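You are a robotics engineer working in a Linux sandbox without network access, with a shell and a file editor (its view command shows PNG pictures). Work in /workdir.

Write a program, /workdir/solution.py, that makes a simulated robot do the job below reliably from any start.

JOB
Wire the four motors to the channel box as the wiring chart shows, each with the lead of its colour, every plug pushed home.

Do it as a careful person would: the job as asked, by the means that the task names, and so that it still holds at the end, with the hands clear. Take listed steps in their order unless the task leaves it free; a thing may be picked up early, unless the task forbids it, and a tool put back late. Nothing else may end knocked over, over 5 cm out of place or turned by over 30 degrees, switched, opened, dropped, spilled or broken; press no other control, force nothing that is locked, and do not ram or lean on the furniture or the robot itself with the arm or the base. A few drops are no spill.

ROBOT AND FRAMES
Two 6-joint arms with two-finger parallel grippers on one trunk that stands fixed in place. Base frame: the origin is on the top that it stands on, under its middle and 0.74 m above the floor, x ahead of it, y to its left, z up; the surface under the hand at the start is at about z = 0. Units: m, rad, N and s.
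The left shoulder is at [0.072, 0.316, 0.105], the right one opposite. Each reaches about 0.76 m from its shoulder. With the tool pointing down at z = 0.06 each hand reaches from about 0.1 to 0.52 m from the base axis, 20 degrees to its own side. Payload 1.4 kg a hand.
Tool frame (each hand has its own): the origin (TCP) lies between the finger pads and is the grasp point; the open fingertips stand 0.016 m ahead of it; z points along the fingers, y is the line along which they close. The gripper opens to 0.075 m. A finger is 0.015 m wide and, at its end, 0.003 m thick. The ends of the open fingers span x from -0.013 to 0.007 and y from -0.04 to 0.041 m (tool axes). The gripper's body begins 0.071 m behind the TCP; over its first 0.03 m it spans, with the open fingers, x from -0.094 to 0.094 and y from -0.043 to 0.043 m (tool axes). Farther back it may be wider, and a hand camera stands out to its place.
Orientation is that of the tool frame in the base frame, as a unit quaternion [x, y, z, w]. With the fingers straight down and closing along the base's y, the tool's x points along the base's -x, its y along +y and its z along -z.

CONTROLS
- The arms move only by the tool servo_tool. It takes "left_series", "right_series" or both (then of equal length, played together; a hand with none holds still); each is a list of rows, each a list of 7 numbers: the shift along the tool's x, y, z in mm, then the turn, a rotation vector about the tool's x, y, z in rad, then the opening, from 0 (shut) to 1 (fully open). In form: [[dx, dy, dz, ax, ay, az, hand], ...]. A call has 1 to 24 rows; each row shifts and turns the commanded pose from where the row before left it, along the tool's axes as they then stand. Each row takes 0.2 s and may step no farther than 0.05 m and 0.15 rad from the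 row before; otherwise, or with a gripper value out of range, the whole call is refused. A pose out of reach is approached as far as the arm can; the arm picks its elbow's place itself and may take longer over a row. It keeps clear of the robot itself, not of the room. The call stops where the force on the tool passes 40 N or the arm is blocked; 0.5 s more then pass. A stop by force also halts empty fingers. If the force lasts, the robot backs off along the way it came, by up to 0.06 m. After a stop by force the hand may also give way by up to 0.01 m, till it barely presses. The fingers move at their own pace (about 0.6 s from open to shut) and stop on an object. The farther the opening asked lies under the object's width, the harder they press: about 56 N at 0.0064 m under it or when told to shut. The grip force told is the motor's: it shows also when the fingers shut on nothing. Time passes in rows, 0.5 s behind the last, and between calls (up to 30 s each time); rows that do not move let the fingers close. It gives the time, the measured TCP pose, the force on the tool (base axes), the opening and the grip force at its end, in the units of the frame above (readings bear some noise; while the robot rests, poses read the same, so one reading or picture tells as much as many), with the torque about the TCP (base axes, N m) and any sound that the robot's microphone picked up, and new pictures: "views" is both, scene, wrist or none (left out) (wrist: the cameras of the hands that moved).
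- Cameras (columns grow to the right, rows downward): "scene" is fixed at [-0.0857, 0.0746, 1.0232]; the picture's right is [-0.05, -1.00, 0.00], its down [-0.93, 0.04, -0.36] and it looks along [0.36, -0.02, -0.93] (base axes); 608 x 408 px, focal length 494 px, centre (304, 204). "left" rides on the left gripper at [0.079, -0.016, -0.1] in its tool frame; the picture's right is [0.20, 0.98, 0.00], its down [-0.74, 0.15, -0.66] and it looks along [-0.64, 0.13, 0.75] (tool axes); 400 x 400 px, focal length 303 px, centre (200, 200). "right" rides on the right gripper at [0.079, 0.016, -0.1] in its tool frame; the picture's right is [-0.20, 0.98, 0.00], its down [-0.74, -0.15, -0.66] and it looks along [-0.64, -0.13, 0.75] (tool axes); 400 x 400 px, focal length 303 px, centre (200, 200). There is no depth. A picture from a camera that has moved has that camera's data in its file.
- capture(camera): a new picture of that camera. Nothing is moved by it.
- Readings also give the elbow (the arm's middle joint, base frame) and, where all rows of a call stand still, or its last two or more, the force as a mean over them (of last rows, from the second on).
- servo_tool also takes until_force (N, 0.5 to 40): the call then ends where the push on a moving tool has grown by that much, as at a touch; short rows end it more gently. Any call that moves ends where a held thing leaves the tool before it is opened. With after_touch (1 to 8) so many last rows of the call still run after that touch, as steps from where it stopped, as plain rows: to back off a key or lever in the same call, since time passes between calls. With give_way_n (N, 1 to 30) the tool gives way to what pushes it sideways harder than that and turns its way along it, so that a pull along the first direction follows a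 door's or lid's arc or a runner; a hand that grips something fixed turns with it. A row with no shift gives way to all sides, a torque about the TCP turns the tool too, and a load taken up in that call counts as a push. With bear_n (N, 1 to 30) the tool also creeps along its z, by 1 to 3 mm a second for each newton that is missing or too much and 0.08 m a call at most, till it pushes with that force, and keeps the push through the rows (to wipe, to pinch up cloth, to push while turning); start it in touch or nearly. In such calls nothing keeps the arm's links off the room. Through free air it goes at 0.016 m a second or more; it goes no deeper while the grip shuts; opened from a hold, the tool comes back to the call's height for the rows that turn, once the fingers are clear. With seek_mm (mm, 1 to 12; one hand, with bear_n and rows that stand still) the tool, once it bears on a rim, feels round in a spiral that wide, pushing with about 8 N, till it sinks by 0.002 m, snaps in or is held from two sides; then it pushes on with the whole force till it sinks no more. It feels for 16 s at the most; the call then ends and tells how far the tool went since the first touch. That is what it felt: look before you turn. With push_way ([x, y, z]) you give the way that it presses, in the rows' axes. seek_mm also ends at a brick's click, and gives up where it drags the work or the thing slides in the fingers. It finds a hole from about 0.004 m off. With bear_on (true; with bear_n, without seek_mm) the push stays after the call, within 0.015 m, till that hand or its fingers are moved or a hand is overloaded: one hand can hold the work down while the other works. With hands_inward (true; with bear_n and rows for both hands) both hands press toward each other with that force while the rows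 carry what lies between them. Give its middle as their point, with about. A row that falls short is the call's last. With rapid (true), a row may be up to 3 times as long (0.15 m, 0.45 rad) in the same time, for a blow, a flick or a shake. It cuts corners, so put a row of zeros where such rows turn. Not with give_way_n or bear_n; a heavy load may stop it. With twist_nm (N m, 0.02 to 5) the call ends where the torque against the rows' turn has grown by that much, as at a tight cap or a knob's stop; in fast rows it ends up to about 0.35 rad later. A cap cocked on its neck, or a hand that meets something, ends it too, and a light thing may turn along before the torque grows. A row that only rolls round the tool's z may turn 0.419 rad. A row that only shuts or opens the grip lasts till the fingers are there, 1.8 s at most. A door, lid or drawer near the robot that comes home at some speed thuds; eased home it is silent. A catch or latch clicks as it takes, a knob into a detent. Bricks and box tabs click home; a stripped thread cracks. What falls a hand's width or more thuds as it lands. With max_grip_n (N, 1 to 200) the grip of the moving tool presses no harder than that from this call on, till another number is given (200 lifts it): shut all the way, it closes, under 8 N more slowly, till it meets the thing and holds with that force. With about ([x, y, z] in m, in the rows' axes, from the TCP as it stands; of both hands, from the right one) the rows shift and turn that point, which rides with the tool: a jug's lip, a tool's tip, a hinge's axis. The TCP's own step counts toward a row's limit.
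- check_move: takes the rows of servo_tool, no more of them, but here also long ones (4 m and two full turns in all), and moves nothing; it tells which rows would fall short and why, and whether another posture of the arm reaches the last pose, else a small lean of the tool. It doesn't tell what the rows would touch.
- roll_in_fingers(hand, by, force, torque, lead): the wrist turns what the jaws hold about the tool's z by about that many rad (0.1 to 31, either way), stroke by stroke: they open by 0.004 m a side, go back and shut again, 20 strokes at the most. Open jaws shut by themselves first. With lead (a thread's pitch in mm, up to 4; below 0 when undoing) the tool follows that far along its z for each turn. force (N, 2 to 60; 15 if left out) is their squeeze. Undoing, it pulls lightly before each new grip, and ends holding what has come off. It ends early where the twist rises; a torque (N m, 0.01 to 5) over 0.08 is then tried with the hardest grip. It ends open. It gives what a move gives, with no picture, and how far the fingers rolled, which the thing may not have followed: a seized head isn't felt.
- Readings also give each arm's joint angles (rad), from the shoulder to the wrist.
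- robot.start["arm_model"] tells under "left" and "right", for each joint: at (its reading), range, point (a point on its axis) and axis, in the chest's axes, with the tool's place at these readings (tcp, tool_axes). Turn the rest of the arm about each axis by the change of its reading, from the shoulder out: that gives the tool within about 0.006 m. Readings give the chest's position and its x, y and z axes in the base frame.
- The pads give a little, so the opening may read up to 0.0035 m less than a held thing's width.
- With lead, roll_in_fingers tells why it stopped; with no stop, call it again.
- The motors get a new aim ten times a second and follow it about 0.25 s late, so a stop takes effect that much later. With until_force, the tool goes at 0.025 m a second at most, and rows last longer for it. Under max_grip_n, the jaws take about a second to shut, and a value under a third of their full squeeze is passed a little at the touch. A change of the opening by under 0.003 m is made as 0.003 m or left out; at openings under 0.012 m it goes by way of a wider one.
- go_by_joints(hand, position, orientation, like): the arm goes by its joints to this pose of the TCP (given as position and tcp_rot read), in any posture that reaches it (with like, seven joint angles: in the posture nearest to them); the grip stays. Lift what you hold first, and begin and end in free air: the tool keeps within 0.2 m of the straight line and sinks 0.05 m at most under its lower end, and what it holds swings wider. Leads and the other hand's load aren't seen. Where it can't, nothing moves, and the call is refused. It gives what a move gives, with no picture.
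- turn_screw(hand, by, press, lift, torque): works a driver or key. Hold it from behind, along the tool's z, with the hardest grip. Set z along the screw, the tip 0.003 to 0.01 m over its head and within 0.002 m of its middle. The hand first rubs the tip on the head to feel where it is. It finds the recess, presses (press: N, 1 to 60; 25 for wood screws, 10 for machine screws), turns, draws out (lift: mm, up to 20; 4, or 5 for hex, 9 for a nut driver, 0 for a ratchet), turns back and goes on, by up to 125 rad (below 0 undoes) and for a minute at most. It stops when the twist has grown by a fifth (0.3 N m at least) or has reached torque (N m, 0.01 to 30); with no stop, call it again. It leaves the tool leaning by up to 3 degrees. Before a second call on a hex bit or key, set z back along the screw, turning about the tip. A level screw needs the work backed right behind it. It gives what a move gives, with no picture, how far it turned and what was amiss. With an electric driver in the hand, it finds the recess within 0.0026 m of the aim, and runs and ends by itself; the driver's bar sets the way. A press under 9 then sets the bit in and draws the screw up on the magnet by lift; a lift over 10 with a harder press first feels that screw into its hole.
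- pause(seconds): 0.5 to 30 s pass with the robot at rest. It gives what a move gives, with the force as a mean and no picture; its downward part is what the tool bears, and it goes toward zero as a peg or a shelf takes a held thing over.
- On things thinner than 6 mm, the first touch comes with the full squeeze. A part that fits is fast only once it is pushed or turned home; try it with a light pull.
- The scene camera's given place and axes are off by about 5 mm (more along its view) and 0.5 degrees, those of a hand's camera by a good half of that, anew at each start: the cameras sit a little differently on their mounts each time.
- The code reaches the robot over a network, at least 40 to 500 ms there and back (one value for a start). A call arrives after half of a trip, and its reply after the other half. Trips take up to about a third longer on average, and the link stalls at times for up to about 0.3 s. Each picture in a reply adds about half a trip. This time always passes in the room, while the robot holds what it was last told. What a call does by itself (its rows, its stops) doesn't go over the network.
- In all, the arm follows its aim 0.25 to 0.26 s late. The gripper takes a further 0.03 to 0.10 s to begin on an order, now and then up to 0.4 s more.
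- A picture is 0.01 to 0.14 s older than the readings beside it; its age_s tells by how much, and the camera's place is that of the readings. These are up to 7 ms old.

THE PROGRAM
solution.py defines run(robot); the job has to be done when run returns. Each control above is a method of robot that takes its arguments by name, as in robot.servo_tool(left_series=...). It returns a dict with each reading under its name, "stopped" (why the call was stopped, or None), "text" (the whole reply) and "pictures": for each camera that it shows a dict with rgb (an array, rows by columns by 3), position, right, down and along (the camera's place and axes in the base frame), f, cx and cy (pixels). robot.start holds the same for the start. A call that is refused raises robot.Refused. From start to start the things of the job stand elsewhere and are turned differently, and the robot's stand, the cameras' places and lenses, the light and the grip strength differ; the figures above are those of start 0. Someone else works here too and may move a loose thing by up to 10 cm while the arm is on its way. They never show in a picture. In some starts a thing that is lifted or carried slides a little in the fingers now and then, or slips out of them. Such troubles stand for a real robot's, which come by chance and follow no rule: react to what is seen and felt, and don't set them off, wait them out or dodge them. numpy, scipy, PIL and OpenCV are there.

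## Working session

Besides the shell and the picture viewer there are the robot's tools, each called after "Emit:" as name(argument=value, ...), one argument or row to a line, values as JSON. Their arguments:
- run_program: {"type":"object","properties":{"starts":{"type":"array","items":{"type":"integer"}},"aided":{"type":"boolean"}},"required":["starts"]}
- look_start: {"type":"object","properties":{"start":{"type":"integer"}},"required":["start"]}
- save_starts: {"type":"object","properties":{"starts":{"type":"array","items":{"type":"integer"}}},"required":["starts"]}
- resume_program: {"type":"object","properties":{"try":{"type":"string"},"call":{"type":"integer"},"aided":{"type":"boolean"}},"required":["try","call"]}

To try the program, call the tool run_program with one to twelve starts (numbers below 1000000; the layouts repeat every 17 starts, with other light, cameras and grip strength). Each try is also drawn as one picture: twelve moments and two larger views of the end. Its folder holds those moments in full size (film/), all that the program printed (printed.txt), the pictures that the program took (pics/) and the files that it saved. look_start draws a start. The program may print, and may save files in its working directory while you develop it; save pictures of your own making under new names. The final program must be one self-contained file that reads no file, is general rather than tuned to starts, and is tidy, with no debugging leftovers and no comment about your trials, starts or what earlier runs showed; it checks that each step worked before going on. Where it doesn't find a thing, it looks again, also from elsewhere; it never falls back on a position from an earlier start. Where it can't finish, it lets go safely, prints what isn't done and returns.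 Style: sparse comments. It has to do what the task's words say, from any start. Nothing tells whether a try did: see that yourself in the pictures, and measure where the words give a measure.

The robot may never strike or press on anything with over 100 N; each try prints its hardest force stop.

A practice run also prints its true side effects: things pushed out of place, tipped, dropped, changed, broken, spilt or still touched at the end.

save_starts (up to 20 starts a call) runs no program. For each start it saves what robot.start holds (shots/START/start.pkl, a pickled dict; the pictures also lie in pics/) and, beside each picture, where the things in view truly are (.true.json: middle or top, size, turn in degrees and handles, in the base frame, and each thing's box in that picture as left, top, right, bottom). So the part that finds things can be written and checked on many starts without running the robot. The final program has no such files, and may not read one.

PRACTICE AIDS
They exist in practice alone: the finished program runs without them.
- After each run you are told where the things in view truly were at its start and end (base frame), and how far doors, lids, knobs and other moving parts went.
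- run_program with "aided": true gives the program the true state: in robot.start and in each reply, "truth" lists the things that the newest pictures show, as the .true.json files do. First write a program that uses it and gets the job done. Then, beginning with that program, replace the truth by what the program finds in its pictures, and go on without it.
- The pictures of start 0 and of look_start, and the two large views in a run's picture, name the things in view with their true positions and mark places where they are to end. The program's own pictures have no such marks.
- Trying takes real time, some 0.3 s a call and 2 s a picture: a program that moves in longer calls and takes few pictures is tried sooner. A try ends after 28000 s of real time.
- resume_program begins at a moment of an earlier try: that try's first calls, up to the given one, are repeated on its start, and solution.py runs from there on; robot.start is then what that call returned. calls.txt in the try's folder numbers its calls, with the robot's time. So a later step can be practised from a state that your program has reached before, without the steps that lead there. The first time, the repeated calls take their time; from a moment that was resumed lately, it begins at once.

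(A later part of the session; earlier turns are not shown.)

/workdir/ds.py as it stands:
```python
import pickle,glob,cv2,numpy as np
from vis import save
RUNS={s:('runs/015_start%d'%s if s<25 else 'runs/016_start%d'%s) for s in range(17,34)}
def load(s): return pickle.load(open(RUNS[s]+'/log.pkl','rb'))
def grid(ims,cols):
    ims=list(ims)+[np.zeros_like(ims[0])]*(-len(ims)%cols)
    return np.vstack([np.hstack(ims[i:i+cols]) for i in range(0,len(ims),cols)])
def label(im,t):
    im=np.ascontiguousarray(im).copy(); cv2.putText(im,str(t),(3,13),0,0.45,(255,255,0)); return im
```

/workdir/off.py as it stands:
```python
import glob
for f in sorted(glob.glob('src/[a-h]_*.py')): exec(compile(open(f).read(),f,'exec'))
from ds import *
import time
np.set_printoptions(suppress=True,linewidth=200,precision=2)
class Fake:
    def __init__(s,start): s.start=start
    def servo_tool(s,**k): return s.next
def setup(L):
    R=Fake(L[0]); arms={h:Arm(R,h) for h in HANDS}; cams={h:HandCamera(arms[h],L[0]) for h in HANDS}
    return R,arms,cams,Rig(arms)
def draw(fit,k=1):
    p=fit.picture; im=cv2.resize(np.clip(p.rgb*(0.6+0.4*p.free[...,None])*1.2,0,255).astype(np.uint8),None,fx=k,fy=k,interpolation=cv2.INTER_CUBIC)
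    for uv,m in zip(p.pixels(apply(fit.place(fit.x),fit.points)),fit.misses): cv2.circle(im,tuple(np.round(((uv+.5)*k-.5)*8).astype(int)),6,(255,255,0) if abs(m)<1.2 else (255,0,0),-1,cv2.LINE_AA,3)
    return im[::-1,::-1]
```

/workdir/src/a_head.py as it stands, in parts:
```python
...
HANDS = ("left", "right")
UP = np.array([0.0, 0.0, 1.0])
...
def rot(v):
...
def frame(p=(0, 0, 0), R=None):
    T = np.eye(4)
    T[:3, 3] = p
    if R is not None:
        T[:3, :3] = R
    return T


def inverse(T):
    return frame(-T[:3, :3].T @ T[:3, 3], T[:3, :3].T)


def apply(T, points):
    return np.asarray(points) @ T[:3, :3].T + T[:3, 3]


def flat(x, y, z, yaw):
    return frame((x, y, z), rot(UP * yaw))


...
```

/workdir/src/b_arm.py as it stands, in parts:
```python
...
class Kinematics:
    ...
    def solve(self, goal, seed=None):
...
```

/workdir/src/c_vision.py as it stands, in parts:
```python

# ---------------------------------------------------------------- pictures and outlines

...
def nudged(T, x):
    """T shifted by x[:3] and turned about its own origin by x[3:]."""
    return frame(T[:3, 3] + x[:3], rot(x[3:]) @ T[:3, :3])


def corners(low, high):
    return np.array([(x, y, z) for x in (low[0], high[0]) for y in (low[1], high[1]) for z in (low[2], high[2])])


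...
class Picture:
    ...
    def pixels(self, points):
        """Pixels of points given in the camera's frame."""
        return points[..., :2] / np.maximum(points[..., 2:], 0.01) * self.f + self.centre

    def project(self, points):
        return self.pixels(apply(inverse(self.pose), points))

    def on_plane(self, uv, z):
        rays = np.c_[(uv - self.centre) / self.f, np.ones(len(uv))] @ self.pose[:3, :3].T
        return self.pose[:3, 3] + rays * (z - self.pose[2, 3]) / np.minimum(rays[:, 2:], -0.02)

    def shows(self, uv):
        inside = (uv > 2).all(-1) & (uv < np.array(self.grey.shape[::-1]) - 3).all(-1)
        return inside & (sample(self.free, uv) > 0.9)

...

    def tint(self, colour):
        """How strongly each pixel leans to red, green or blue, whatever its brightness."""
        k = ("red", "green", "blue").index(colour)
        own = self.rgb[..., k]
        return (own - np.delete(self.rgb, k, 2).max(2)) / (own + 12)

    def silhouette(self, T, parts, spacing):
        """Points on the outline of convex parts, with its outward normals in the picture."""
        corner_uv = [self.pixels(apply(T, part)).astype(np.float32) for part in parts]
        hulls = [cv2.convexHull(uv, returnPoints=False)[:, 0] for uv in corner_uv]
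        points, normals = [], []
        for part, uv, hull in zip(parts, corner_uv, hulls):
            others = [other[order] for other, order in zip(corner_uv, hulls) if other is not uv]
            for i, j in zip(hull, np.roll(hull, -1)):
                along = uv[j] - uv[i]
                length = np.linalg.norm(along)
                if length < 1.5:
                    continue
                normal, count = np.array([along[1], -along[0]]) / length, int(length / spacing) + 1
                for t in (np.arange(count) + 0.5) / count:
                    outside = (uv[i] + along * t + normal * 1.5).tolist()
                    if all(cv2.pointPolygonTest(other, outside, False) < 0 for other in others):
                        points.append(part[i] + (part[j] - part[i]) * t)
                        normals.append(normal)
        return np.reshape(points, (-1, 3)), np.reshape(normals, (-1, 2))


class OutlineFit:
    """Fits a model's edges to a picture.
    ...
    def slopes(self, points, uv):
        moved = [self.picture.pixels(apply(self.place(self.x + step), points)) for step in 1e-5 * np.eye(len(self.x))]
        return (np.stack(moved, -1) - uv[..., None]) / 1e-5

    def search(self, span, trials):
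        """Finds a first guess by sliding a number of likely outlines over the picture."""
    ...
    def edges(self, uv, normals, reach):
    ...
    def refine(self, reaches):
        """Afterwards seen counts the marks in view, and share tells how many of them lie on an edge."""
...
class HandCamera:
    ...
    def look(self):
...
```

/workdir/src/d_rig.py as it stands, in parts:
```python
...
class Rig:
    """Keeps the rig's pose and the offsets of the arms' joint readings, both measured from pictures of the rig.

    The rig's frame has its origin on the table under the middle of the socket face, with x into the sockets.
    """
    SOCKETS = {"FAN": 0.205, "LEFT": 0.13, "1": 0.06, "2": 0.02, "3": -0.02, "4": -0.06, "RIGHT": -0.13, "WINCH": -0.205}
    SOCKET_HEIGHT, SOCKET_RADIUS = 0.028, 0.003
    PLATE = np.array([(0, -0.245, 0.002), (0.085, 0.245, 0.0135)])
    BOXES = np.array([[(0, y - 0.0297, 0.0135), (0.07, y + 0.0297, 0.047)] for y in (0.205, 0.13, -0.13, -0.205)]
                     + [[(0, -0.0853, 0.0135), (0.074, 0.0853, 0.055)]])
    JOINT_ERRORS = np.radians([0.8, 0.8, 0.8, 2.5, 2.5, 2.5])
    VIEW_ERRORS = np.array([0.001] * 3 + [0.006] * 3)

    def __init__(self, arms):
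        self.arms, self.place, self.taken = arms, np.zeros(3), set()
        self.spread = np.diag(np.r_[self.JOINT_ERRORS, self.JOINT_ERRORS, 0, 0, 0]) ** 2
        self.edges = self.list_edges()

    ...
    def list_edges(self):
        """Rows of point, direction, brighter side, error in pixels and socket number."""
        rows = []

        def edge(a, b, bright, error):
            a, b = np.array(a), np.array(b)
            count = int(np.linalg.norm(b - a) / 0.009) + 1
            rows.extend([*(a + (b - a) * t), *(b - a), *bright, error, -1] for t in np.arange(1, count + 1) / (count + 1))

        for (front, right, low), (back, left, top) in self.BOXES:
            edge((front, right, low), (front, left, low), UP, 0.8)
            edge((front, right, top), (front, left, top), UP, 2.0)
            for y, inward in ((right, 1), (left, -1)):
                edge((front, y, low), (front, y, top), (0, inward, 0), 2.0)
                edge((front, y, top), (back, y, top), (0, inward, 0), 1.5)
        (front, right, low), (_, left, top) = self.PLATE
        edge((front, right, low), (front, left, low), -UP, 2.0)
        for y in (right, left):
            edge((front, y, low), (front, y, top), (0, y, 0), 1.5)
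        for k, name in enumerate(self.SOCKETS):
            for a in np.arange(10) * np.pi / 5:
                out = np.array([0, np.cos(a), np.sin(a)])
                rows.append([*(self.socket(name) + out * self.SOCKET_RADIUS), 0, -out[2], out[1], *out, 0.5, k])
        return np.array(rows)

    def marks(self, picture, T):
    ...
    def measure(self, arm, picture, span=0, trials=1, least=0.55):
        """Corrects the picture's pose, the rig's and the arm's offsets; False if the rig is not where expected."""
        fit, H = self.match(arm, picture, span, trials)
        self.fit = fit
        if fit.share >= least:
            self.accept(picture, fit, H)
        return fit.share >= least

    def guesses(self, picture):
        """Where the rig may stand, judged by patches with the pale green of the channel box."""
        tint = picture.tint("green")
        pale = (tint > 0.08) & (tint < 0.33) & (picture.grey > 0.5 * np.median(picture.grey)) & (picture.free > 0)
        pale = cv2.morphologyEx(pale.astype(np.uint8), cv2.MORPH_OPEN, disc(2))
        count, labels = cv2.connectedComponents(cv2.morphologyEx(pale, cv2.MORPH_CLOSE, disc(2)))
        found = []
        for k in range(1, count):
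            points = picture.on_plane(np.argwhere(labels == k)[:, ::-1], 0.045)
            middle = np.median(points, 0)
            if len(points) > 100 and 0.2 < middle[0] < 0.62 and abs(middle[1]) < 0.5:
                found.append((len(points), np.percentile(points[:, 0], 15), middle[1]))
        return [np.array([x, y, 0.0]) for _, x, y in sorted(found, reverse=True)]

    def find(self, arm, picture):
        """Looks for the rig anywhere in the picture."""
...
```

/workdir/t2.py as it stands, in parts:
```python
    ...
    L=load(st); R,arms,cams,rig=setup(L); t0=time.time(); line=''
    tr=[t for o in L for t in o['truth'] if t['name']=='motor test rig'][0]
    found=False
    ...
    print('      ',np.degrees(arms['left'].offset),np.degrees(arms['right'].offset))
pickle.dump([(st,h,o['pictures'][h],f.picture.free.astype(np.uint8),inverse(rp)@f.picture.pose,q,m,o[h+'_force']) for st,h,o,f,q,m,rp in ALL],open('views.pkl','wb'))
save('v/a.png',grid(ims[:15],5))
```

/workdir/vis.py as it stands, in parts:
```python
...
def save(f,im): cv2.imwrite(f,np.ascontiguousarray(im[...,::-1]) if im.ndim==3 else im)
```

```bash
cd /workdir && cat > t3.py <<'E'
from off import *
for st in RUNS:
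    L=load(st); R,arms,cams,rig=setup(L)
    tr=[t for o in L for t in o['truth'] if t['name']=='motor test rig'][0]; t=np.array(tr['centre'])-[0.0422,0,0.045]
    line='scene '+str([((g-t)[:2]*1000).round() for g in rig.guesses(Picture(L[1]['pictures']['scene']))])
    h='left'
    for o in [o for o in L if o.get('hand')==h and o['tag'] in('rig','survey')][:5]:
        R.next=o; p=cams[h].look()
        if o['tag']=='rig': line+=' | '+str([((g-t)[:2]*1000).round() for g in rig.guesses(p)])
    print(st,line.replace('array',''))
E
python t3.py
```

```text
17 scene [([12., -1.])] | [([-7., 34.]), ([  3., -82.])] | [([5., 3.])]
18 scene [([11.,  8.])] | [([-68.,  51.])] | [([-40.,  81.]), ([-124.,  164.])]
19 scene [([-1., -6.])] | [([-46.,  21.])] | [([-5., 18.])]
20 scene [([-11., -28.])] | [([-27.,  26.])] | [([-22.,  47.]), ([-88., 173.])]
21 scene [([14., -6.])] | [([-32.,  54.]), ([-34., -36.])] | [([-22.,  56.])]
22 scene [([-13.,  -8.]), ([234.,  13.])] | [([-22.,  49.]), ([-21., -50.]), ([-84., 130.])] | [([-14.,  50.]), ([-68., 178.])]
23 scene [([ 4., -2.])] | [([-59.,  38.])] | [([-21.,  46.])]
24 scene [([-9., -3.])] | [([-37.,  42.]), ([-40., -56.])] | [([-12.,  13.]), ([-127.,  198.]), ([-100.,  205.]), ([-97.,  98.])]
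25 scene [([-2.,  3.])] | [([-41.,  18.]), ([-86., 134.])] | [([-20.,  42.]), ([-66., 172.])]
26 scene [([0., 1.])] | [([-35.,  58.]), ([-37., -23.])] | [([-33.,  85.])]
27 scene [([16.,  8.])] | [([-7., 39.]), ([-25., -50.])] | [([-33.,  69.])]
28 scene [([-7., -3.])] | [([-45.,  32.])] | [([-26.,  54.])]
29 scene [([ 2., -5.])] | [([-68.,  50.])] | [([-47.,  93.])]
30 scene [([ 12., -10.])] | [([-38.,  23.])] | [([-25.,  53.])]
31 scene [([-15.,  -7.])] | [([-48.,  22.])] | [([-37.,  67.])]
32 scene [([ 7., -0.]), ([247., -42.]), ([253.,  38.])] | [([13., 15.]), ([  15., -111.]), ([-88., 119.])] | [([-3., -2.]), ([-80., 178.]), ([-79., 251.]), ([-112.,  142.])]
33 scene [([15.,  5.])] | [([-20.,  44.]), ([-30., -49.])] | [([-26.,  54.])]
```

```bash
cd /workdir && python - <<'E'
s=open('src/d_rig.py').read()
old=s[s.index("            points = picture.on_plane(np.argwhere"):s.index("        return [np.array([x, y, 0.0])")]
new='''            points = picture.on_plane(np.argwhere(labels == k)[:, ::-1], 0.016)
            front, aside = np.percentile(points[:, 0], 4), np.median(points[points[:, 0] < np.median(points[:, 0]), 1])
            if len(points) > 100 and 0.2 < front < 0.55 and abs(aside) < 0.5:
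                found.append((len(points), front, aside))
'''
s=s.replace(old,new)
open('src/d_rig.py','w').write(s)
E
python t3.py; python t2.py | grep rig
```

```text
17 scene [([12.,  2.])] | [([32., 24.]), ([  51., -101.])] | [([ 35., -46.])]
18 scene [([10., 17.])] | [([-33.,  30.])] | [([-17.,  37.]), ([-115.,  120.])]
19 scene [([2., 1.])] | [([-9.,  7.])] | [([ 24., -31.])]
20 scene [([17.,  0.])] | [([14.,  7.])] | [([ 6., -4.]), ([-68., 132.])]
21 scene [([15., -8.])] | [([ 4., 44.]), ([  8., -55.])] | [([ 2., 10.])]
22 scene [([-9., -4.])] | [([13., 39.]), ([ 20., -66.]), ([-51., 142.])] | [([10.,  2.]), ([-46., 157.])]
23 scene [([14., 10.])] | [([-24.,  19.])] | [([ 5., -4.])]
24 scene [([-7.,  2.])] | [([-3., 30.]), ([ -1., -73.])] | [([ 13., -35.]), ([-123.,  170.]), ([-85., 182.]), ([-83.,  33.])]
25 scene [([-2.,  7.])] | [([-4., -2.]), ([-49., 138.])] | [([5., 2.]), ([-40., 145.])]
26 scene [([-1.,  1.])] | [([ 2., 48.]), ([  6., -45.])] | [([-9., 39.])]
27 scene [([18., 22.])] | [([33., 29.]), ([ 18., -72.])] | [([-9., 28.])]
28 scene [([-6., -2.])] | [([-8.,  8.])] | [([-1.,  6.])]
29 scene [([8., 6.])] | [([-35.,  26.])] | [([-25.,  49.])]
30 scene [([11., -2.])] | [([-1., -4.])] | [([-1.,  8.])]
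31 scene [([ 7., 48.])] | [([-16., -17.])] | [([-14.,  28.])]
32 scene [([7., 9.])] | [([53.,  4.]), ([  65., -126.]), ([-52., 120.])] | [([ 28., -44.]), ([-58., 126.]), ([-56., 240.]), ([-99.,  98.])]
33 scene [([16.,  5.])] | [([17., 34.]), ([ 11., -67.])] | [([-0., 10.])]
17  l m3 [ 0.  -1.1  0.1] !-1 80 78 77 85 r m3 [-0.2  1.4  0.1] 93 95 86 80 83 rig err [-6.81  7.33] 1.0 3.1
18  l m3 [-0.2 -0.6  0.4] 87 84 75 73 86 r m3 [-0.3  1.3  0.5] 91 93 84 73 80 rig err [11.66 -9.3 ] -2.1 2.2
19  l m3 [-0.2 -1.7  0.5] 91 83 79 77 84 r m3 [-0.1  1.5  0.4] 92 92 73 64 74 rig err [ 0.24 -5.84] -1.6 2.2
20  l m3 [-0.1 -1.3  0.1] 88 81 79 76 88 r m3 [0.2 0.6 0.2] 94 93 86 78 83 rig err [-1.64  1.93] 0.5 2.2
21  l m3 [ 0.1 -0.6  0.1] 91 84 80 74 89 r m3 [-0.1  0.8  0. ] 92 86 74 73 87 rig err [ 3.86 10.56] 1.9 2.6
22  l m3 [-0.1 -1.1  0.2] 88 83 75 68 78 r m3 [-0.1  0.8  0.4] 91 89 81 64 79 rig err [0.17 6.8 ] 1.3 2.3
23  l m3 [-0.  -1.6  0.3] 90 81 77 73 82 r m3 [0.1 0.5 0.1] 88 91 85 68 81 rig err [12.59 -3.94] -1.1 2.3
24  l m3 [-0.  -0.8  0.1] 90 85 77 73 79 r m3 [-0.   1.3  0.1] 95 96 87 77 85 rig err [-0.14  1.65] 0.0 2.4
25  l m3 [-0.2 -1.6  0.2] 90 83 66 70 88 r m3 [-0.1  1.2  0.1] 94 90 85 77 79 rig err [ 3.4  -4.45] -0.7 2.4
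26  l m3 [-0.1 -0.9  0.2] 96 85 78 74 87 r m3 [-0.2  1.6  0.6] 90 92 79 69 80 rig err [ 6.2  -4.34] -0.1 2.5
27  l m3 [ 0.1 -1.   0.2] 89 83 76 78 83 r m3 [-0.4  1.5  0.2] 94 92 82 73 74 rig err [-15.92   0.42] 0.4 2.2
28  l m3 [-0.  -1.4  0.3] 89 82 75 75 81 r m3 [-0.1  1.3  0. ] 93 89 81 72 78 rig err [8.08 4.19] 0.4 2.3
29  l m3 [-0.4 -1.2  0.2] 91 84 76 69 83 r m3 [0.  0.8 0.2] 94 92 77 71 78 rig err [ 14.24 -13.97] -1.7 1.6
30  l m3 [ 0.  -0.7  0.1] 89 83 78 68 81 r m3 [-0.1  1.2  0.1] 94 94 87 76 80 rig err [-1.13 -5.42] -0.8 1.8
31  l m3 [ 0.  -1.5  0.1] 88 85 76 78 84 r m3 [-0.2  1.2  0.4] 90 90 84 80 83 rig err [13.18  7.68] 2.5 2.2
32  l m3 [-0.1 -1.6  0.4] 89 81 75 73 77 r m3 [-0.2  1.2  0.2] 90 94 82 75 82 rig err [-11.57   6.81] 1.7 2.4
33  l m3 [-0.1 -1.1  0.2] 90 83 76 64 78 r m3 [-0.3  1.5  0.3] 86 88 79 69 72 rig err [-2.68  4.52] 0.5 2.7
numpy/_core/fromnumeric.py:3860: RuntimeWarning: Mean of empty slice.
  return _methods._mean(a, axis=axis, dtype=dtype,
numpy/_core/_methods.py:144: RuntimeWarning: invalid value encountered in scalar divide
  ret = ret.dtype.type(ret / rcount)
```

```bash
cd /workdir && sed -i 's/points\[:, 0\] < np.median(points\[:, 0\])/points[:, 0] <= np.median(points[:, 0])/' src/d_rig.py && cat > ba3.py <<'E'
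from off import *
V=pickle.load(open('views.pkl','rb'))
rig=Rig({}); E=rig.edges
# classes
def cls(r):
    p,d=r[:3],r[3:6]
    if r[10]>=0: return 'sock%d'%r[10]
    g='C' if abs(p[1])<0.09 else 'M'
    if abs(d[1])>0: return 'plate_bottom' if p[2]<0.008 else g+('low' if p[2]<0.02 else 'top')
    if abs(d[2])>0: return 'plate_end' if abs(p[1])>0.242 else g+'vert'
    return g+'side'
C=[cls(r) for r in E]
names=['Mlow_z','Mtop_z','Mw','Mside_w','Mside_z','Clow_z','Ctop_z','Cw','Cside_w','Cside_z','Cx','Mx','pb_z','pb_x','pe_y','pe_x','Mtop_x','Ctop_x','rad','sCz','sCx','s1','s2','s3','Mvert_x','Cvert_x']
def D(k):
    r=E[k]; c=C[k]; d=np.zeros((3,len(names))); n=names.index
    if c.startswith('sock'):
        d[:,n('rad')]=r[6:9]; j=int(r[10])
        if 2<=j<=5: d[2,n('sCz')]=1; d[0,n('sCx')]=1; d[1,n('s1')]=r[1]/0.06
        elif j in(1,6): d[1,n('s2')]=np.sign(r[1])
    elif c=='plate_bottom': d[2,n('pb_z')]=1; d[0,n('pb_x')]=1
    elif c=='plate_end': d[1,n('pe_y')]=np.sign(r[1]); d[0,n('pe_x')]=1
    else:
        g=c[0]; e=c[1:]
        if e=='low': d[2,n(g+'low_z')]=1; d[0,n(g+'x')]=1
        if e=='top': d[2,n(g+'top_z')]=1; d[0,n(g+'top_x')]=1
        if e=='vert': d[1,n(g+'w')]=-r[7]; d[0,n(g+'vert_x')]=1
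        if e=='side': d[1,n(g+'side_w')]=-r[7]; d[2,n(g+'side_z')]=1
    return d
DD=np.array([D(k) for k in range(len(E))]); key={tuple(r[:3]):k for k,r in enumerate(E)}
obs=[]
for st,h,data,free,pose,q,m,F in V:
    p=Picture(data,pose); p.free=free.astype(np.float32); T=inverse(pose)
    pts,nr,er=rig.marks(p,T); uv=p.pixels(apply(T,pts)); ok=p.shows(uv+1.5*nr)&p.shows(uv-1.5*nr); pts,nr,er,uv=pts[ok],nr[ok],er[ok],uv[ok]
    f=OutlineFit(p,np.sqrt(p.grey),lambda x:inverse(nudged(pose,x)),None,np.eye(6),0.3)
    off,found=f.edges(uv,nr,4); J=(f.slopes(pts,uv)*nr[...,None]).sum(1)
    ks=np.array([key[tuple(x)] for x in pts]); Jm=np.einsum('ni,nij->nj',-J[:,:3],DD[ks])
    obs.append((off[found],J[found],Jm[found],er[found],ks[found],np.linalg.norm(pose[:3,3]-pts[found],axis=1)/p.f))
th=np.zeros(len(names)); X=[np.zeros(6) for o in obs]
for it in range(12):
    A=np.eye(len(names))/0.003**2; b=np.zeros(len(names)); st=[]
    for (off,J,Jm,er,ks,sc),x in zip(obs,X):
        r=off-J@x-Jm@th; w=1/(1+(r/er*(1 if it<3 else 2))**2)/er**2
        N=np.linalg.inv(J.T@(w[:,None]*J)+np.diag([1e4]*3+[400]*3)); B=J.T@(w[:,None]*Jm); g=J.T@(w*off)
        A+=Jm.T@(w[:,None]*Jm)-B.T@N@B; b+=Jm.T@(w*off)-B.T@N@g; st.append((N,B,g))
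    th=np.linalg.solve(A,b); X=[N@(g-B@th) for N,B,g in st]
print({n:round(float(t)*1000,2) for n,t in zip(names,th)})
res={}
for (off,J,Jm,er,ks,sc),x in zip(obs,X):
    for k,r in zip(ks,off-J@x-Jm@th): res.setdefault(C[k],[]).append(r)
for c,r in sorted(res.items()): print(c,len(r),np.percentile(r,[5,25,50,75,95]))
E
python ba3.py
```

```text
{'Mlow_z': 0.45, 'Mtop_z': -0.56, 'Mw': 0.03, 'Mside_w': -0.01, 'Mside_z': 0.22, 'Clow_z': 0.8, 'Ctop_z': -0.47, 'Cw': 0.43, 'Cside_w': 0.35, 'Cside_z': 0.16, 'Cx': -0.4, 'Mx': -0.18, 'pb_z': -1.83, 'pb_x': 0.67, 'pe_y': -0.09, 'pe_x': 1.25, 'Mtop_x': 0.72, 'Ctop_x': 0.74, 'rad': 0.05, 'sCz': -0.04, 'sCx': 0.08, 's1': -0.03, 's2': 0.0, 's3': 0.0, 'Mvert_x': 1.25, 'Cvert_x': 1.2}
Clow 1681 [-4.1  -2.32 -0.16  0.14  0.48]
Cside 1098 [-3.89 -0.36 -0.1   0.1   0.59]
Ctop 1326 [-0.33 -0.12 -0.01  0.12  0.56]
Cvert 814 [-0.85 -0.32  0.06  0.43  1.66]
Mlow 2277 [-3.67 -2.21 -0.11  0.15  0.54]
Mside 4279 [-0.76 -0.38 -0.1   0.21  0.75]
Mtop 1975 [-0.4  -0.16 -0.02  0.16  0.66]
Mvert 2206 [-1.13 -0.37 -0.06  0.54  2.64]
plate_bottom 4868 [-1.28 -0.21  0.02  0.22  0.55]
plate_end 253 [-0.79 -0.17  0.01  0.2   0.71]
sock0 542 [-0.31 -0.07  0.03  0.13  0.41]
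sock1 880 [-0.27 -0.04  0.08  0.21  0.53]
sock2 737 [-0.55 -0.2  -0.09  0.    0.14]
sock3 934 [-0.49 -0.18 -0.05  0.07  0.25]
sock4 743 [-0.43 -0.17 -0.06  0.07  0.27]
sock5 943 [-0.5  -0.18 -0.06  0.05  0.19]
sock6 868 [-0.29 -0.07  0.07  0.18  0.48]
sock7 738 [-0.33 -0.08  0.06  0.17  0.48]
```

```bash
cd /workdir && cat > t3.py <<'E'
from off import *
V=pickle.load(open('views.pkl','rb')); ims=[]
for st,h,data,free,pose,q,m,F in [V[i] for i in (2,3,42,43,77,78,102,103)]:
    p=Picture(data,pose); y0=pose[1,3]+0.2*pose[1,2]
    Y,Z=np.meshgrid(y0+0.08-np.arange(800)*0.0002,0.06-np.arange(330)*0.0002)
    uv=p.project(np.stack([0*Y,Y,Z],-1)).astype(np.float32)
    im=cv2.remap(data['rgb'],uv[...,0],uv[...,1],cv2.INTER_CUBIC); im=(255*(im/255)**0.7).astype(np.uint8)
    for z in (0,0.01,0.012,0.014,0.028):
        for x in range(0,800,100): cv2.line(im,(x,int((0.06-z)/0.0002)),(x+8,int((0.06-z)/0.0002)),(255,255,0))
    ims.append(label(im,(st,h)))
save('v/a.png',grid(ims,2))
E
python t3.py
```

```text
(no output)
```

View /workdir/v/a.png

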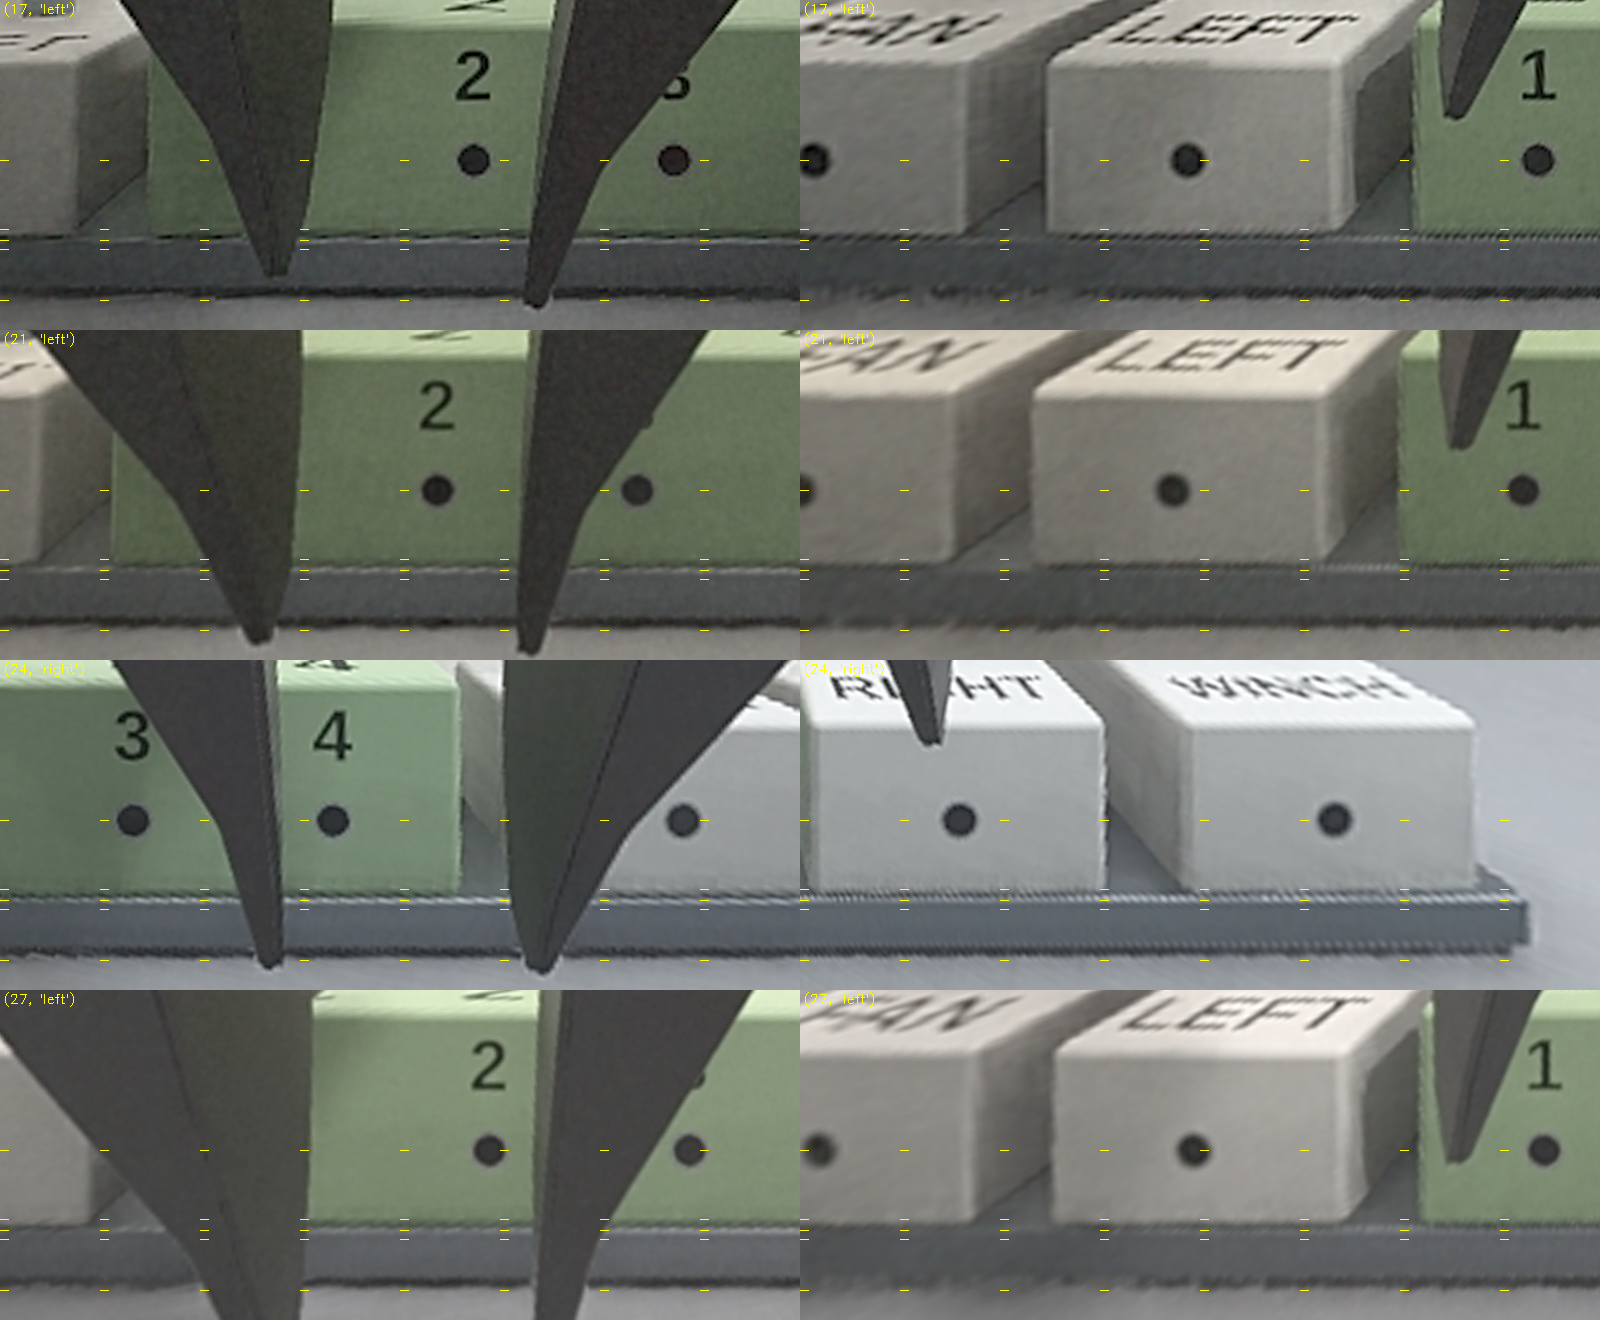

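```bash
cd /workdir && python - <<'E'
s=open('src/d_rig.py').read()
s=s.replace("PLATE = np.array([(0, -0.245, 0.002), (0.085, 0.245, 0.0135)])","PLATE = np.array([(0.0007, -0.245, 0.0002), (0.085, 0.245, 0.012)])")
s=s.replace('''[[(0, y - 0.0297, 0.0135), (0.07, y + 0.0297, 0.047)] for y in (0.205, 0.13, -0.13, -0.205)]
                     + [[(0, -0.0853, 0.0135), (0.074, 0.0853, 0.055)]])''','''[[(0.0007, y - 0.0297, 0.0135), (0.07, y + 0.0297, 0.0465)] for y in (0.205, 0.13, -0.13, -0.205)]
                     + [[(0.0007, -0.0857, 0.0138), (0.074, 0.0857, 0.0545)]])''')
s=s.replace("(front, left, low), UP, 0.8)","(front, left, low), UP, 1.5)").replace("(front, left, top), UP, 2.0)","(front, left, top), UP, 0.7)").replace("(0, inward, 0), 2.0)","(0, inward, 0), 1.5)").replace("(back, y, top), (0, inward, 0), 1.5)","(back, y, top), (0, inward, 0), 1.2)").replace("-UP, 2.0)","-UP, 0.9)")
open('src/d_rig.py','w').write(s)
E
python t2.py | grep rig
cat > t3.py <<'E'
from off import *
ims=[]
def crop(im,u,v,r=50):
    im=np.pad(im[::-1,::-1],((r,r),(r,r),(0,0))); return cv2.resize(im[v:v+2*r,u:u+2*r],None,fx=200/r,fy=200/r,interpolation=cv2.INTER_CUBIC)
L=[o['pictures'][o['hand']]['rgb'] for o in load(24) if o.get('hand')]
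ims=[crop(L[7],250,338,70),crop(L[19],350,370,70),crop(L[2],175,310),crop(L[2],250,300),crop(L[14],215,265),crop(L[13],210,255),crop(L[0+1],110,365),crop(L[6],220,360)]
save('v/a.png',grid(ims,4))
E
python t3.py
```

```text
17  l m3 [ 0.  -1.1  0.1] 75 87 94 92 93 r m3 [-0.2  1.4  0.1] 92 87 93 90 92 rig err [-7.63  5.53] 1.0 2.4
18  l m3 [-0.2 -0.6  0.4] 90 88 91 88 96 r m3 [-0.3  1.3  0.5] 92 92 90 93 93 rig err [ 10.01 -10.3 ] -2.0 2.0
19  l m3 [-0.2 -1.7  0.5] 90 90 94 91 95 r m3 [-0.1  1.5  0.4] 93 90 88 83 84 rig err [-1.   -7.24] -1.6 2.5
20  l m3 [-0.1 -1.3  0.1] 92 85 95 91 94 r m3 [0.2 0.6 0.2] 94 89 95 95 92 rig err [-3.04  0.79] 0.6 2.9
21  l m3 [ 0.1 -0.6  0.1] 94 89 96 92 97 r m3 [-0.1  0.8  0. ] 95 93 92 94 96 rig err [ 2.6  10.06] 2.0 3.0
22  l m3 [-0.1 -1.1  0.2] 92 83 92 91 91 r m3 [-0.1  0.8  0.4] 94 90 89 90 90 rig err [-1.18  5.86] 1.2 3.0
23  l m3 [-0.  -1.6  0.3] 91 90 96 90 96 r m3 [0.1 0.5 0.1] 93 95 95 94 92 rig err [11.79 -4.8 ] -1.1 2.9
24  l m3 [-0.  -0.8  0.1] 93 91 96 94 95 r m3 [-0.   1.3  0.1] 95 91 92 94 95 rig err [-1.44  0.95] 0.1 1.9
25  l m3 [-0.2 -1.6  0.2] 90 88 87 91 95 r m3 [-0.1  1.2  0.1] 94 93 97 90 94 rig err [ 1.92 -5.73] -0.6 2.9
26  l m3 [-0.1 -0.9  0.2] 94 90 94 89 98 r m3 [-0.2  1.6  0.6] 93 94 90 92 90 rig err [ 4.76 -5.18] -0.0 3.1
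27  l m3 [ 0.1 -1.   0.2] 93 88 94 96 93 r m3 [-0.4  1.5  0.2] 94 92 91 87 87 rig err [-17.28  -0.96] 0.4 3.0
28  l m3 [-0.  -1.4  0.3] 91 86 93 94 93 r m3 [-0.1  1.3  0. ] 95 92 95 94 90 rig err [6.76 3.56] 0.5 2.3
29  l m3 [-0.4 -1.2  0.2] 92 87 93 91 94 r m3 [0.  0.8 0.2] 94 91 93 91 92 rig err [ 12.94 -14.87] -1.6 2.3
30  l m3 [ 0.  -0.7  0.1] 90 88 95 89 94 r m3 [-0.1  1.2  0.1] 93 95 97 95 93 rig err [-2.52 -6.24] -0.8 1.7
31  l m3 [ 0.  -1.5  0.1] 87 88 93 94 91 r m3 [-0.2  1.2  0.4] 96 87 88 90 91 rig err [11.86  5.97] 2.6 2.2
32  l m3 [-0.1 -1.6  0.4] 92 83 93 90 91 r m3 [-0.2  1.2  0.2] 93 92 84 89 90 rig err [-13.45   5.84] 1.7 2.1
33  l m3 [-0.1 -1.1  0.2] 91 90 93 89 95 r m3 [-0.3  1.5  0.3] 92 90 94 92 91 rig err [-4.02  3.98] 0.6 2.4
```

View /workdir/v/a.png

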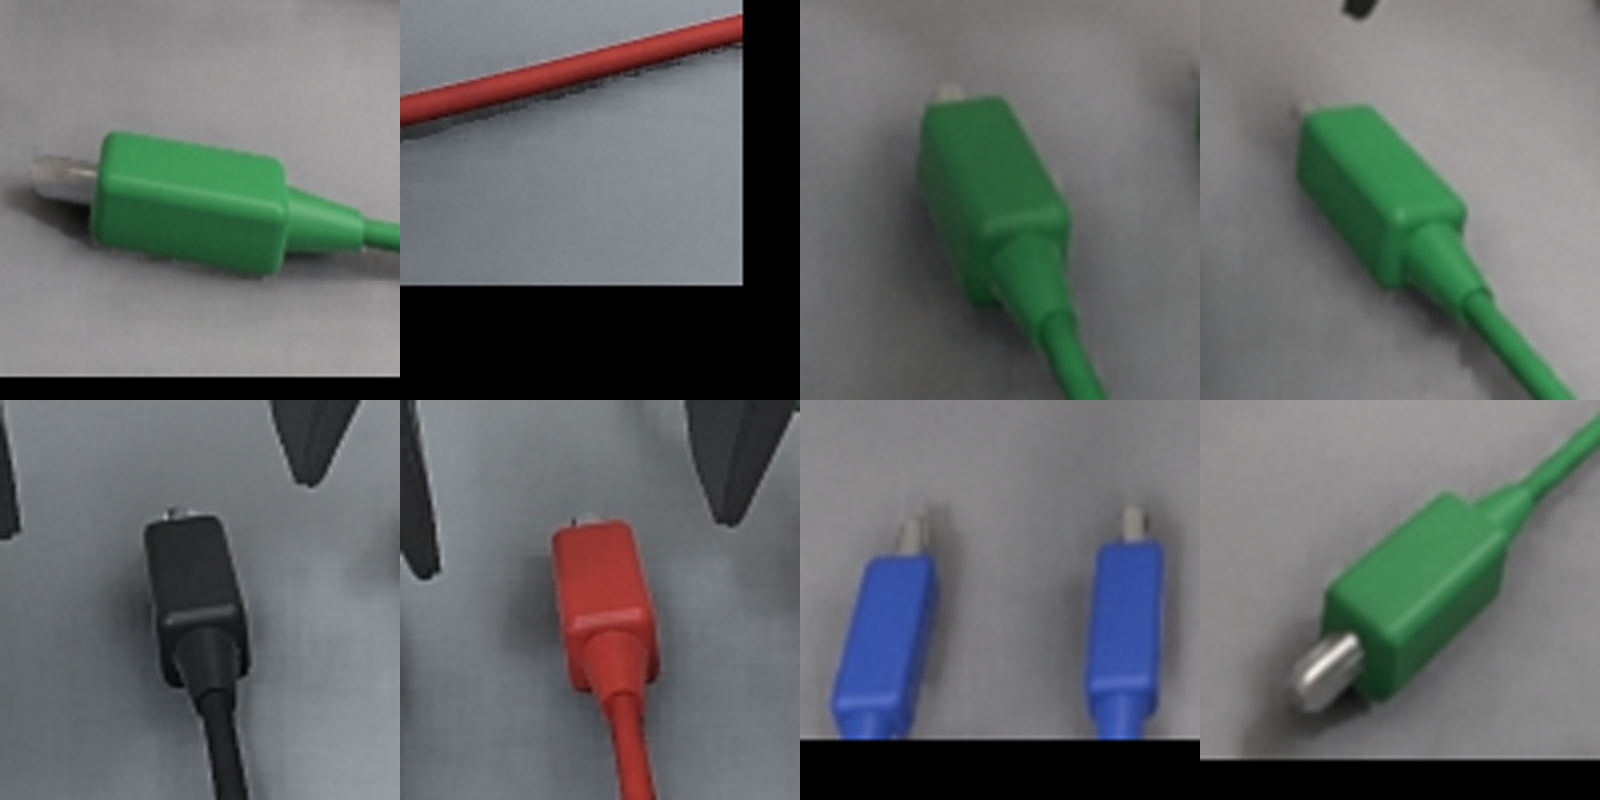

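```bash
cd /workdir && cat > src/e_plug.py <<'E'


# ---------------------------------------------------------------- plugs and the chart

COLOURS = ("red", "black", "green", "blue")


def cone(*rings):
    turns = np.arange(12) * np.pi / 6
    return np.array([(x, radius * np.cos(a), radius * np.sin(a)) for x, radius in rings for a in turns])


class Plug:
    """A plug's frame lies in the middle of its body, with x toward the pin."""
    HALF = np.array([0.0125, 0.006, 0.006])
    TIP = np.array([0.0215, 0, 0])
    BODY = np.vstack([corners(-half, half) for half in HALF - 0.0008 * (1 - np.eye(3))])
    PARTS = [BODY, cone((-0.0125, 0.0043), (-0.0235, 0.0026)), cone((-0.0235, 0.0018), (-0.036, 0.0018))]
    LYING = np.array([0.004, 0.004, 0.0015, 0.08, 0.05, 0.2])


def colour_mask(picture, colour):
    if colour != "black":
        return (picture.tint(colour) > 0.24) & (picture.free > 0)
    around = cv2.morphologyEx(picture.grey, cv2.MORPH_CLOSE, np.ones((61, 61), np.uint8))
    return (picture.grey < 0.58 * around) & (np.ptp(picture.rgb, axis=2) < 0.3 * picture.grey + 6) & (picture.free > 0)


def plug_outline(picture, colour, pose, errors):
    """Prepares the fit of a plug that is expected at pose, with errors along and about its own axes."""
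    def marks(T):
        points, normals = picture.silhouette(T, Plug.PARTS, 2.5)
        firm = points[:, 0] > -0.035
        return points[firm], -normals[firm], np.where(points[firm, 0] < -0.024, 2.5, 0.6)

    if colour == "black":
        image = -np.sqrt(picture.grey)
    else:
        image = picture.chroma(colour) / 15
    expected = inverse(picture.pose) @ pose
    return OutlineFit(picture, image, lambda x: expected @ frame(x[:3], rot(x[3:])), marks, np.diag(errors) ** 2, 0.45)


def find_plugs(picture, colour):
    """Poses of the plugs of one colour that lie on the table."""
    mask = colour_mask(picture, colour)
    pixels = np.argwhere(mask)[:, ::-1]
    points = picture.on_plane(pixels, Plug.HALF[2])
    ranges = apply(inverse(picture.pose), points)[:, 2]
    radii = cv2.distanceTransform(mask.astype(np.uint8), cv2.DIST_L2, 5)[mask] * ranges / picture.f
    left, found = (radii > 0.0042) & (ranges < 0.45), []
    while left.any():
        k = np.argmax(radii * left)
        left &= np.linalg.norm(points - points[k], axis=1) > max(0.014, 2 * radii[k])
        if radii[k] > 0.012:
            continue
        best = None
        for yaw in (0, np.pi):
            errors = np.r_[0.003, 0.003, 1e-4, 1e-3, 1e-3, 1.0]
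            rough = plug_outline(picture, colour, flat(*points[k], yaw), errors).search(int(0.008 * picture.f / ranges[k]), 24)
            fit = plug_outline(picture, colour, picture.pose @ rough.place(rough.x), Plug.LYING).refine((4, 3, 2, 2))
            if best is None or fit.share > best.share:
                best = fit
        pose = picture.pose @ best.place(best.x)
        if best.share > 0.5 and best.seen > 20:
            left &= np.linalg.norm(apply(inverse(pose), points) / [2, 1, 1], axis=1) > 0.012
            found.append((pose, best))
    return found
E
python - <<'E'
s=open('/workdir/src/c_vision.py').read()
old=s[s.index("    def tint(self, colour):"):s.index("    def silhouette(")]
new='''    def chroma(self, colour):
        k = ("red", "green", "blue").index(colour)
        return self.rgb[..., k] - np.delete(self.rgb, k, 2).max(2)

    def tint(self, colour):
        """How strongly each pixel leans to red, green or blue, whatever its brightness."""
        return self.chroma(colour) / (self.rgb.max(2) + 12)

'''
open('/workdir/src/c_vision.py','w').write(s.replace(old,new))
E
cat > t4.py <<'E'
from off import *
# calibrated pictures of survey/hover views -> P.pkl
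out=[]
for st in RUNS:
    L=load(st); R,arms,cams,rig=setup(L); found=False
    for h in HANDS:
        os=[o for o in L if o.get('hand')==h]
        for o in [o for o in os if o['tag']=='survey']: R.next=o; cams[h].look()
        for i,o in enumerate([o for o in os if o['tag']=='rig']):
            R.next=o; p=cams[h].look()
            found|=rig.find(arms[h],p) if not found else rig.measure(arms[h],p,40 if i==0 else 10,20 if i==0 else 4)
    tr=[t for o in L for t in o['truth'] if t['name']=='motor test rig'][0]
    Wt=flat(tr['centre'][0],tr['centre'][1],0,np.radians(tr['yaw']+90))@frame((-0.0432,0,0))
    for o in L[2:]:
        h=o['hand']; R.next=o; p=cams[h].look()
        out.append((st,h,o['tag'],o['pictures'][h],p.free.astype(np.uint8),Wt@inverse(rig.pose)@p.pose,Wt,o['truth']))
pickle.dump(out,open('P.pkl','wb'))
E
python t4.py
cat > t5.py <<'E'
from off import *
import sys
P=pickle.load(open('P.pkl','rb')); ims=[]; rows=[]; t0=time.time()
for st,h,tag,data,free,pose,W,truth in P:
    if tag not in sys.argv[1:]: continue
    p=Picture(data,pose); p.free=free.astype(np.float32)
    for c in COLOURS:
        tr=[np.array(t['centre']) for t in truth if t['name']==c+' plug']; hit=set()
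        for T,f in find_plugs(p,c):
            if apply(inverse(W),T[:3,3])[0]>-0.03 and abs(apply(inverse(W),T[:3,3])[1])<0.3: continue
            cen=apply(T,[-0.0015,0,0]); d=[np.linalg.norm(t-cen) for t in tr]+[1]; k=int(np.argmin(d)); yaw=np.degrees(np.arctan2(T[1,0],T[0,0]))
            good=d[k]<0.012 and 30<yaw<150; hit.add(k)
            rows.append((good,f.share,f.seen,*(((cen-tr[k])*1000) if good else (0,0,0))))
            if (not good and f.share>0.6) or (good and f.share<0.7):
                u,v=np.round(p.project(T[:3,3])).astype(int); im=np.pad(draw(f,2)[::-1,::-1],((100,100),(100,100),(0,0)))[max(0,2*v):max(0,2*v)+200,max(0,2*u):max(0,2*u)+200][::-1,::-1]
                if im.shape==(200,200,3): ims.append(label(im,'%d %s %s %d %d'%(st,c,'G' if good else 'B',f.share*100,f.seen)))
        for k,t in enumerate(tr):
            uv=p.project(t+np.array([[0,0,0],[0,0.02,0],[0,-0.03,0],[0.01,0,0],[-0.01,0,0]]))
            if k not in hit and p.shows(uv).all() and np.linalg.norm(t-pose[:3,3])<0.35:
                u,v=np.round(uv[0]).astype(int); im=cv2.resize(np.pad(data['rgb'],((50,50),(50,50),(0,0)))[v:v+100,u:u+100],None,fx=2,fy=2)[::-1,::-1]; ims.append(label(im,'%d %s MISS'%(st,c))); print('miss',st,c,tag)
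r=np.array(rows,float); g=r[:,0]>0
print(g.sum(),'good share',np.percentile(r[g,1],[1,5,25,50]),'bad',(~g).sum(),np.sort(r[~g,1])[-12:],'err',r[g,3:].mean(0),r[g,3:].std(0),time.time()-t0,len(ims))
save('v/a.png',grid(ims[:48],8))
E
python t5.py survey hover
```

```text
466 good share [0.6  0.77 0.93 0.97] bad 155 [1. 1. 1. 1. 1. 1. 1. 1. 1. 1. 1. 1.] err [-2.35  4.4  -1.37] [2.9  4.25 1.26] 235.61524987220764 111
```

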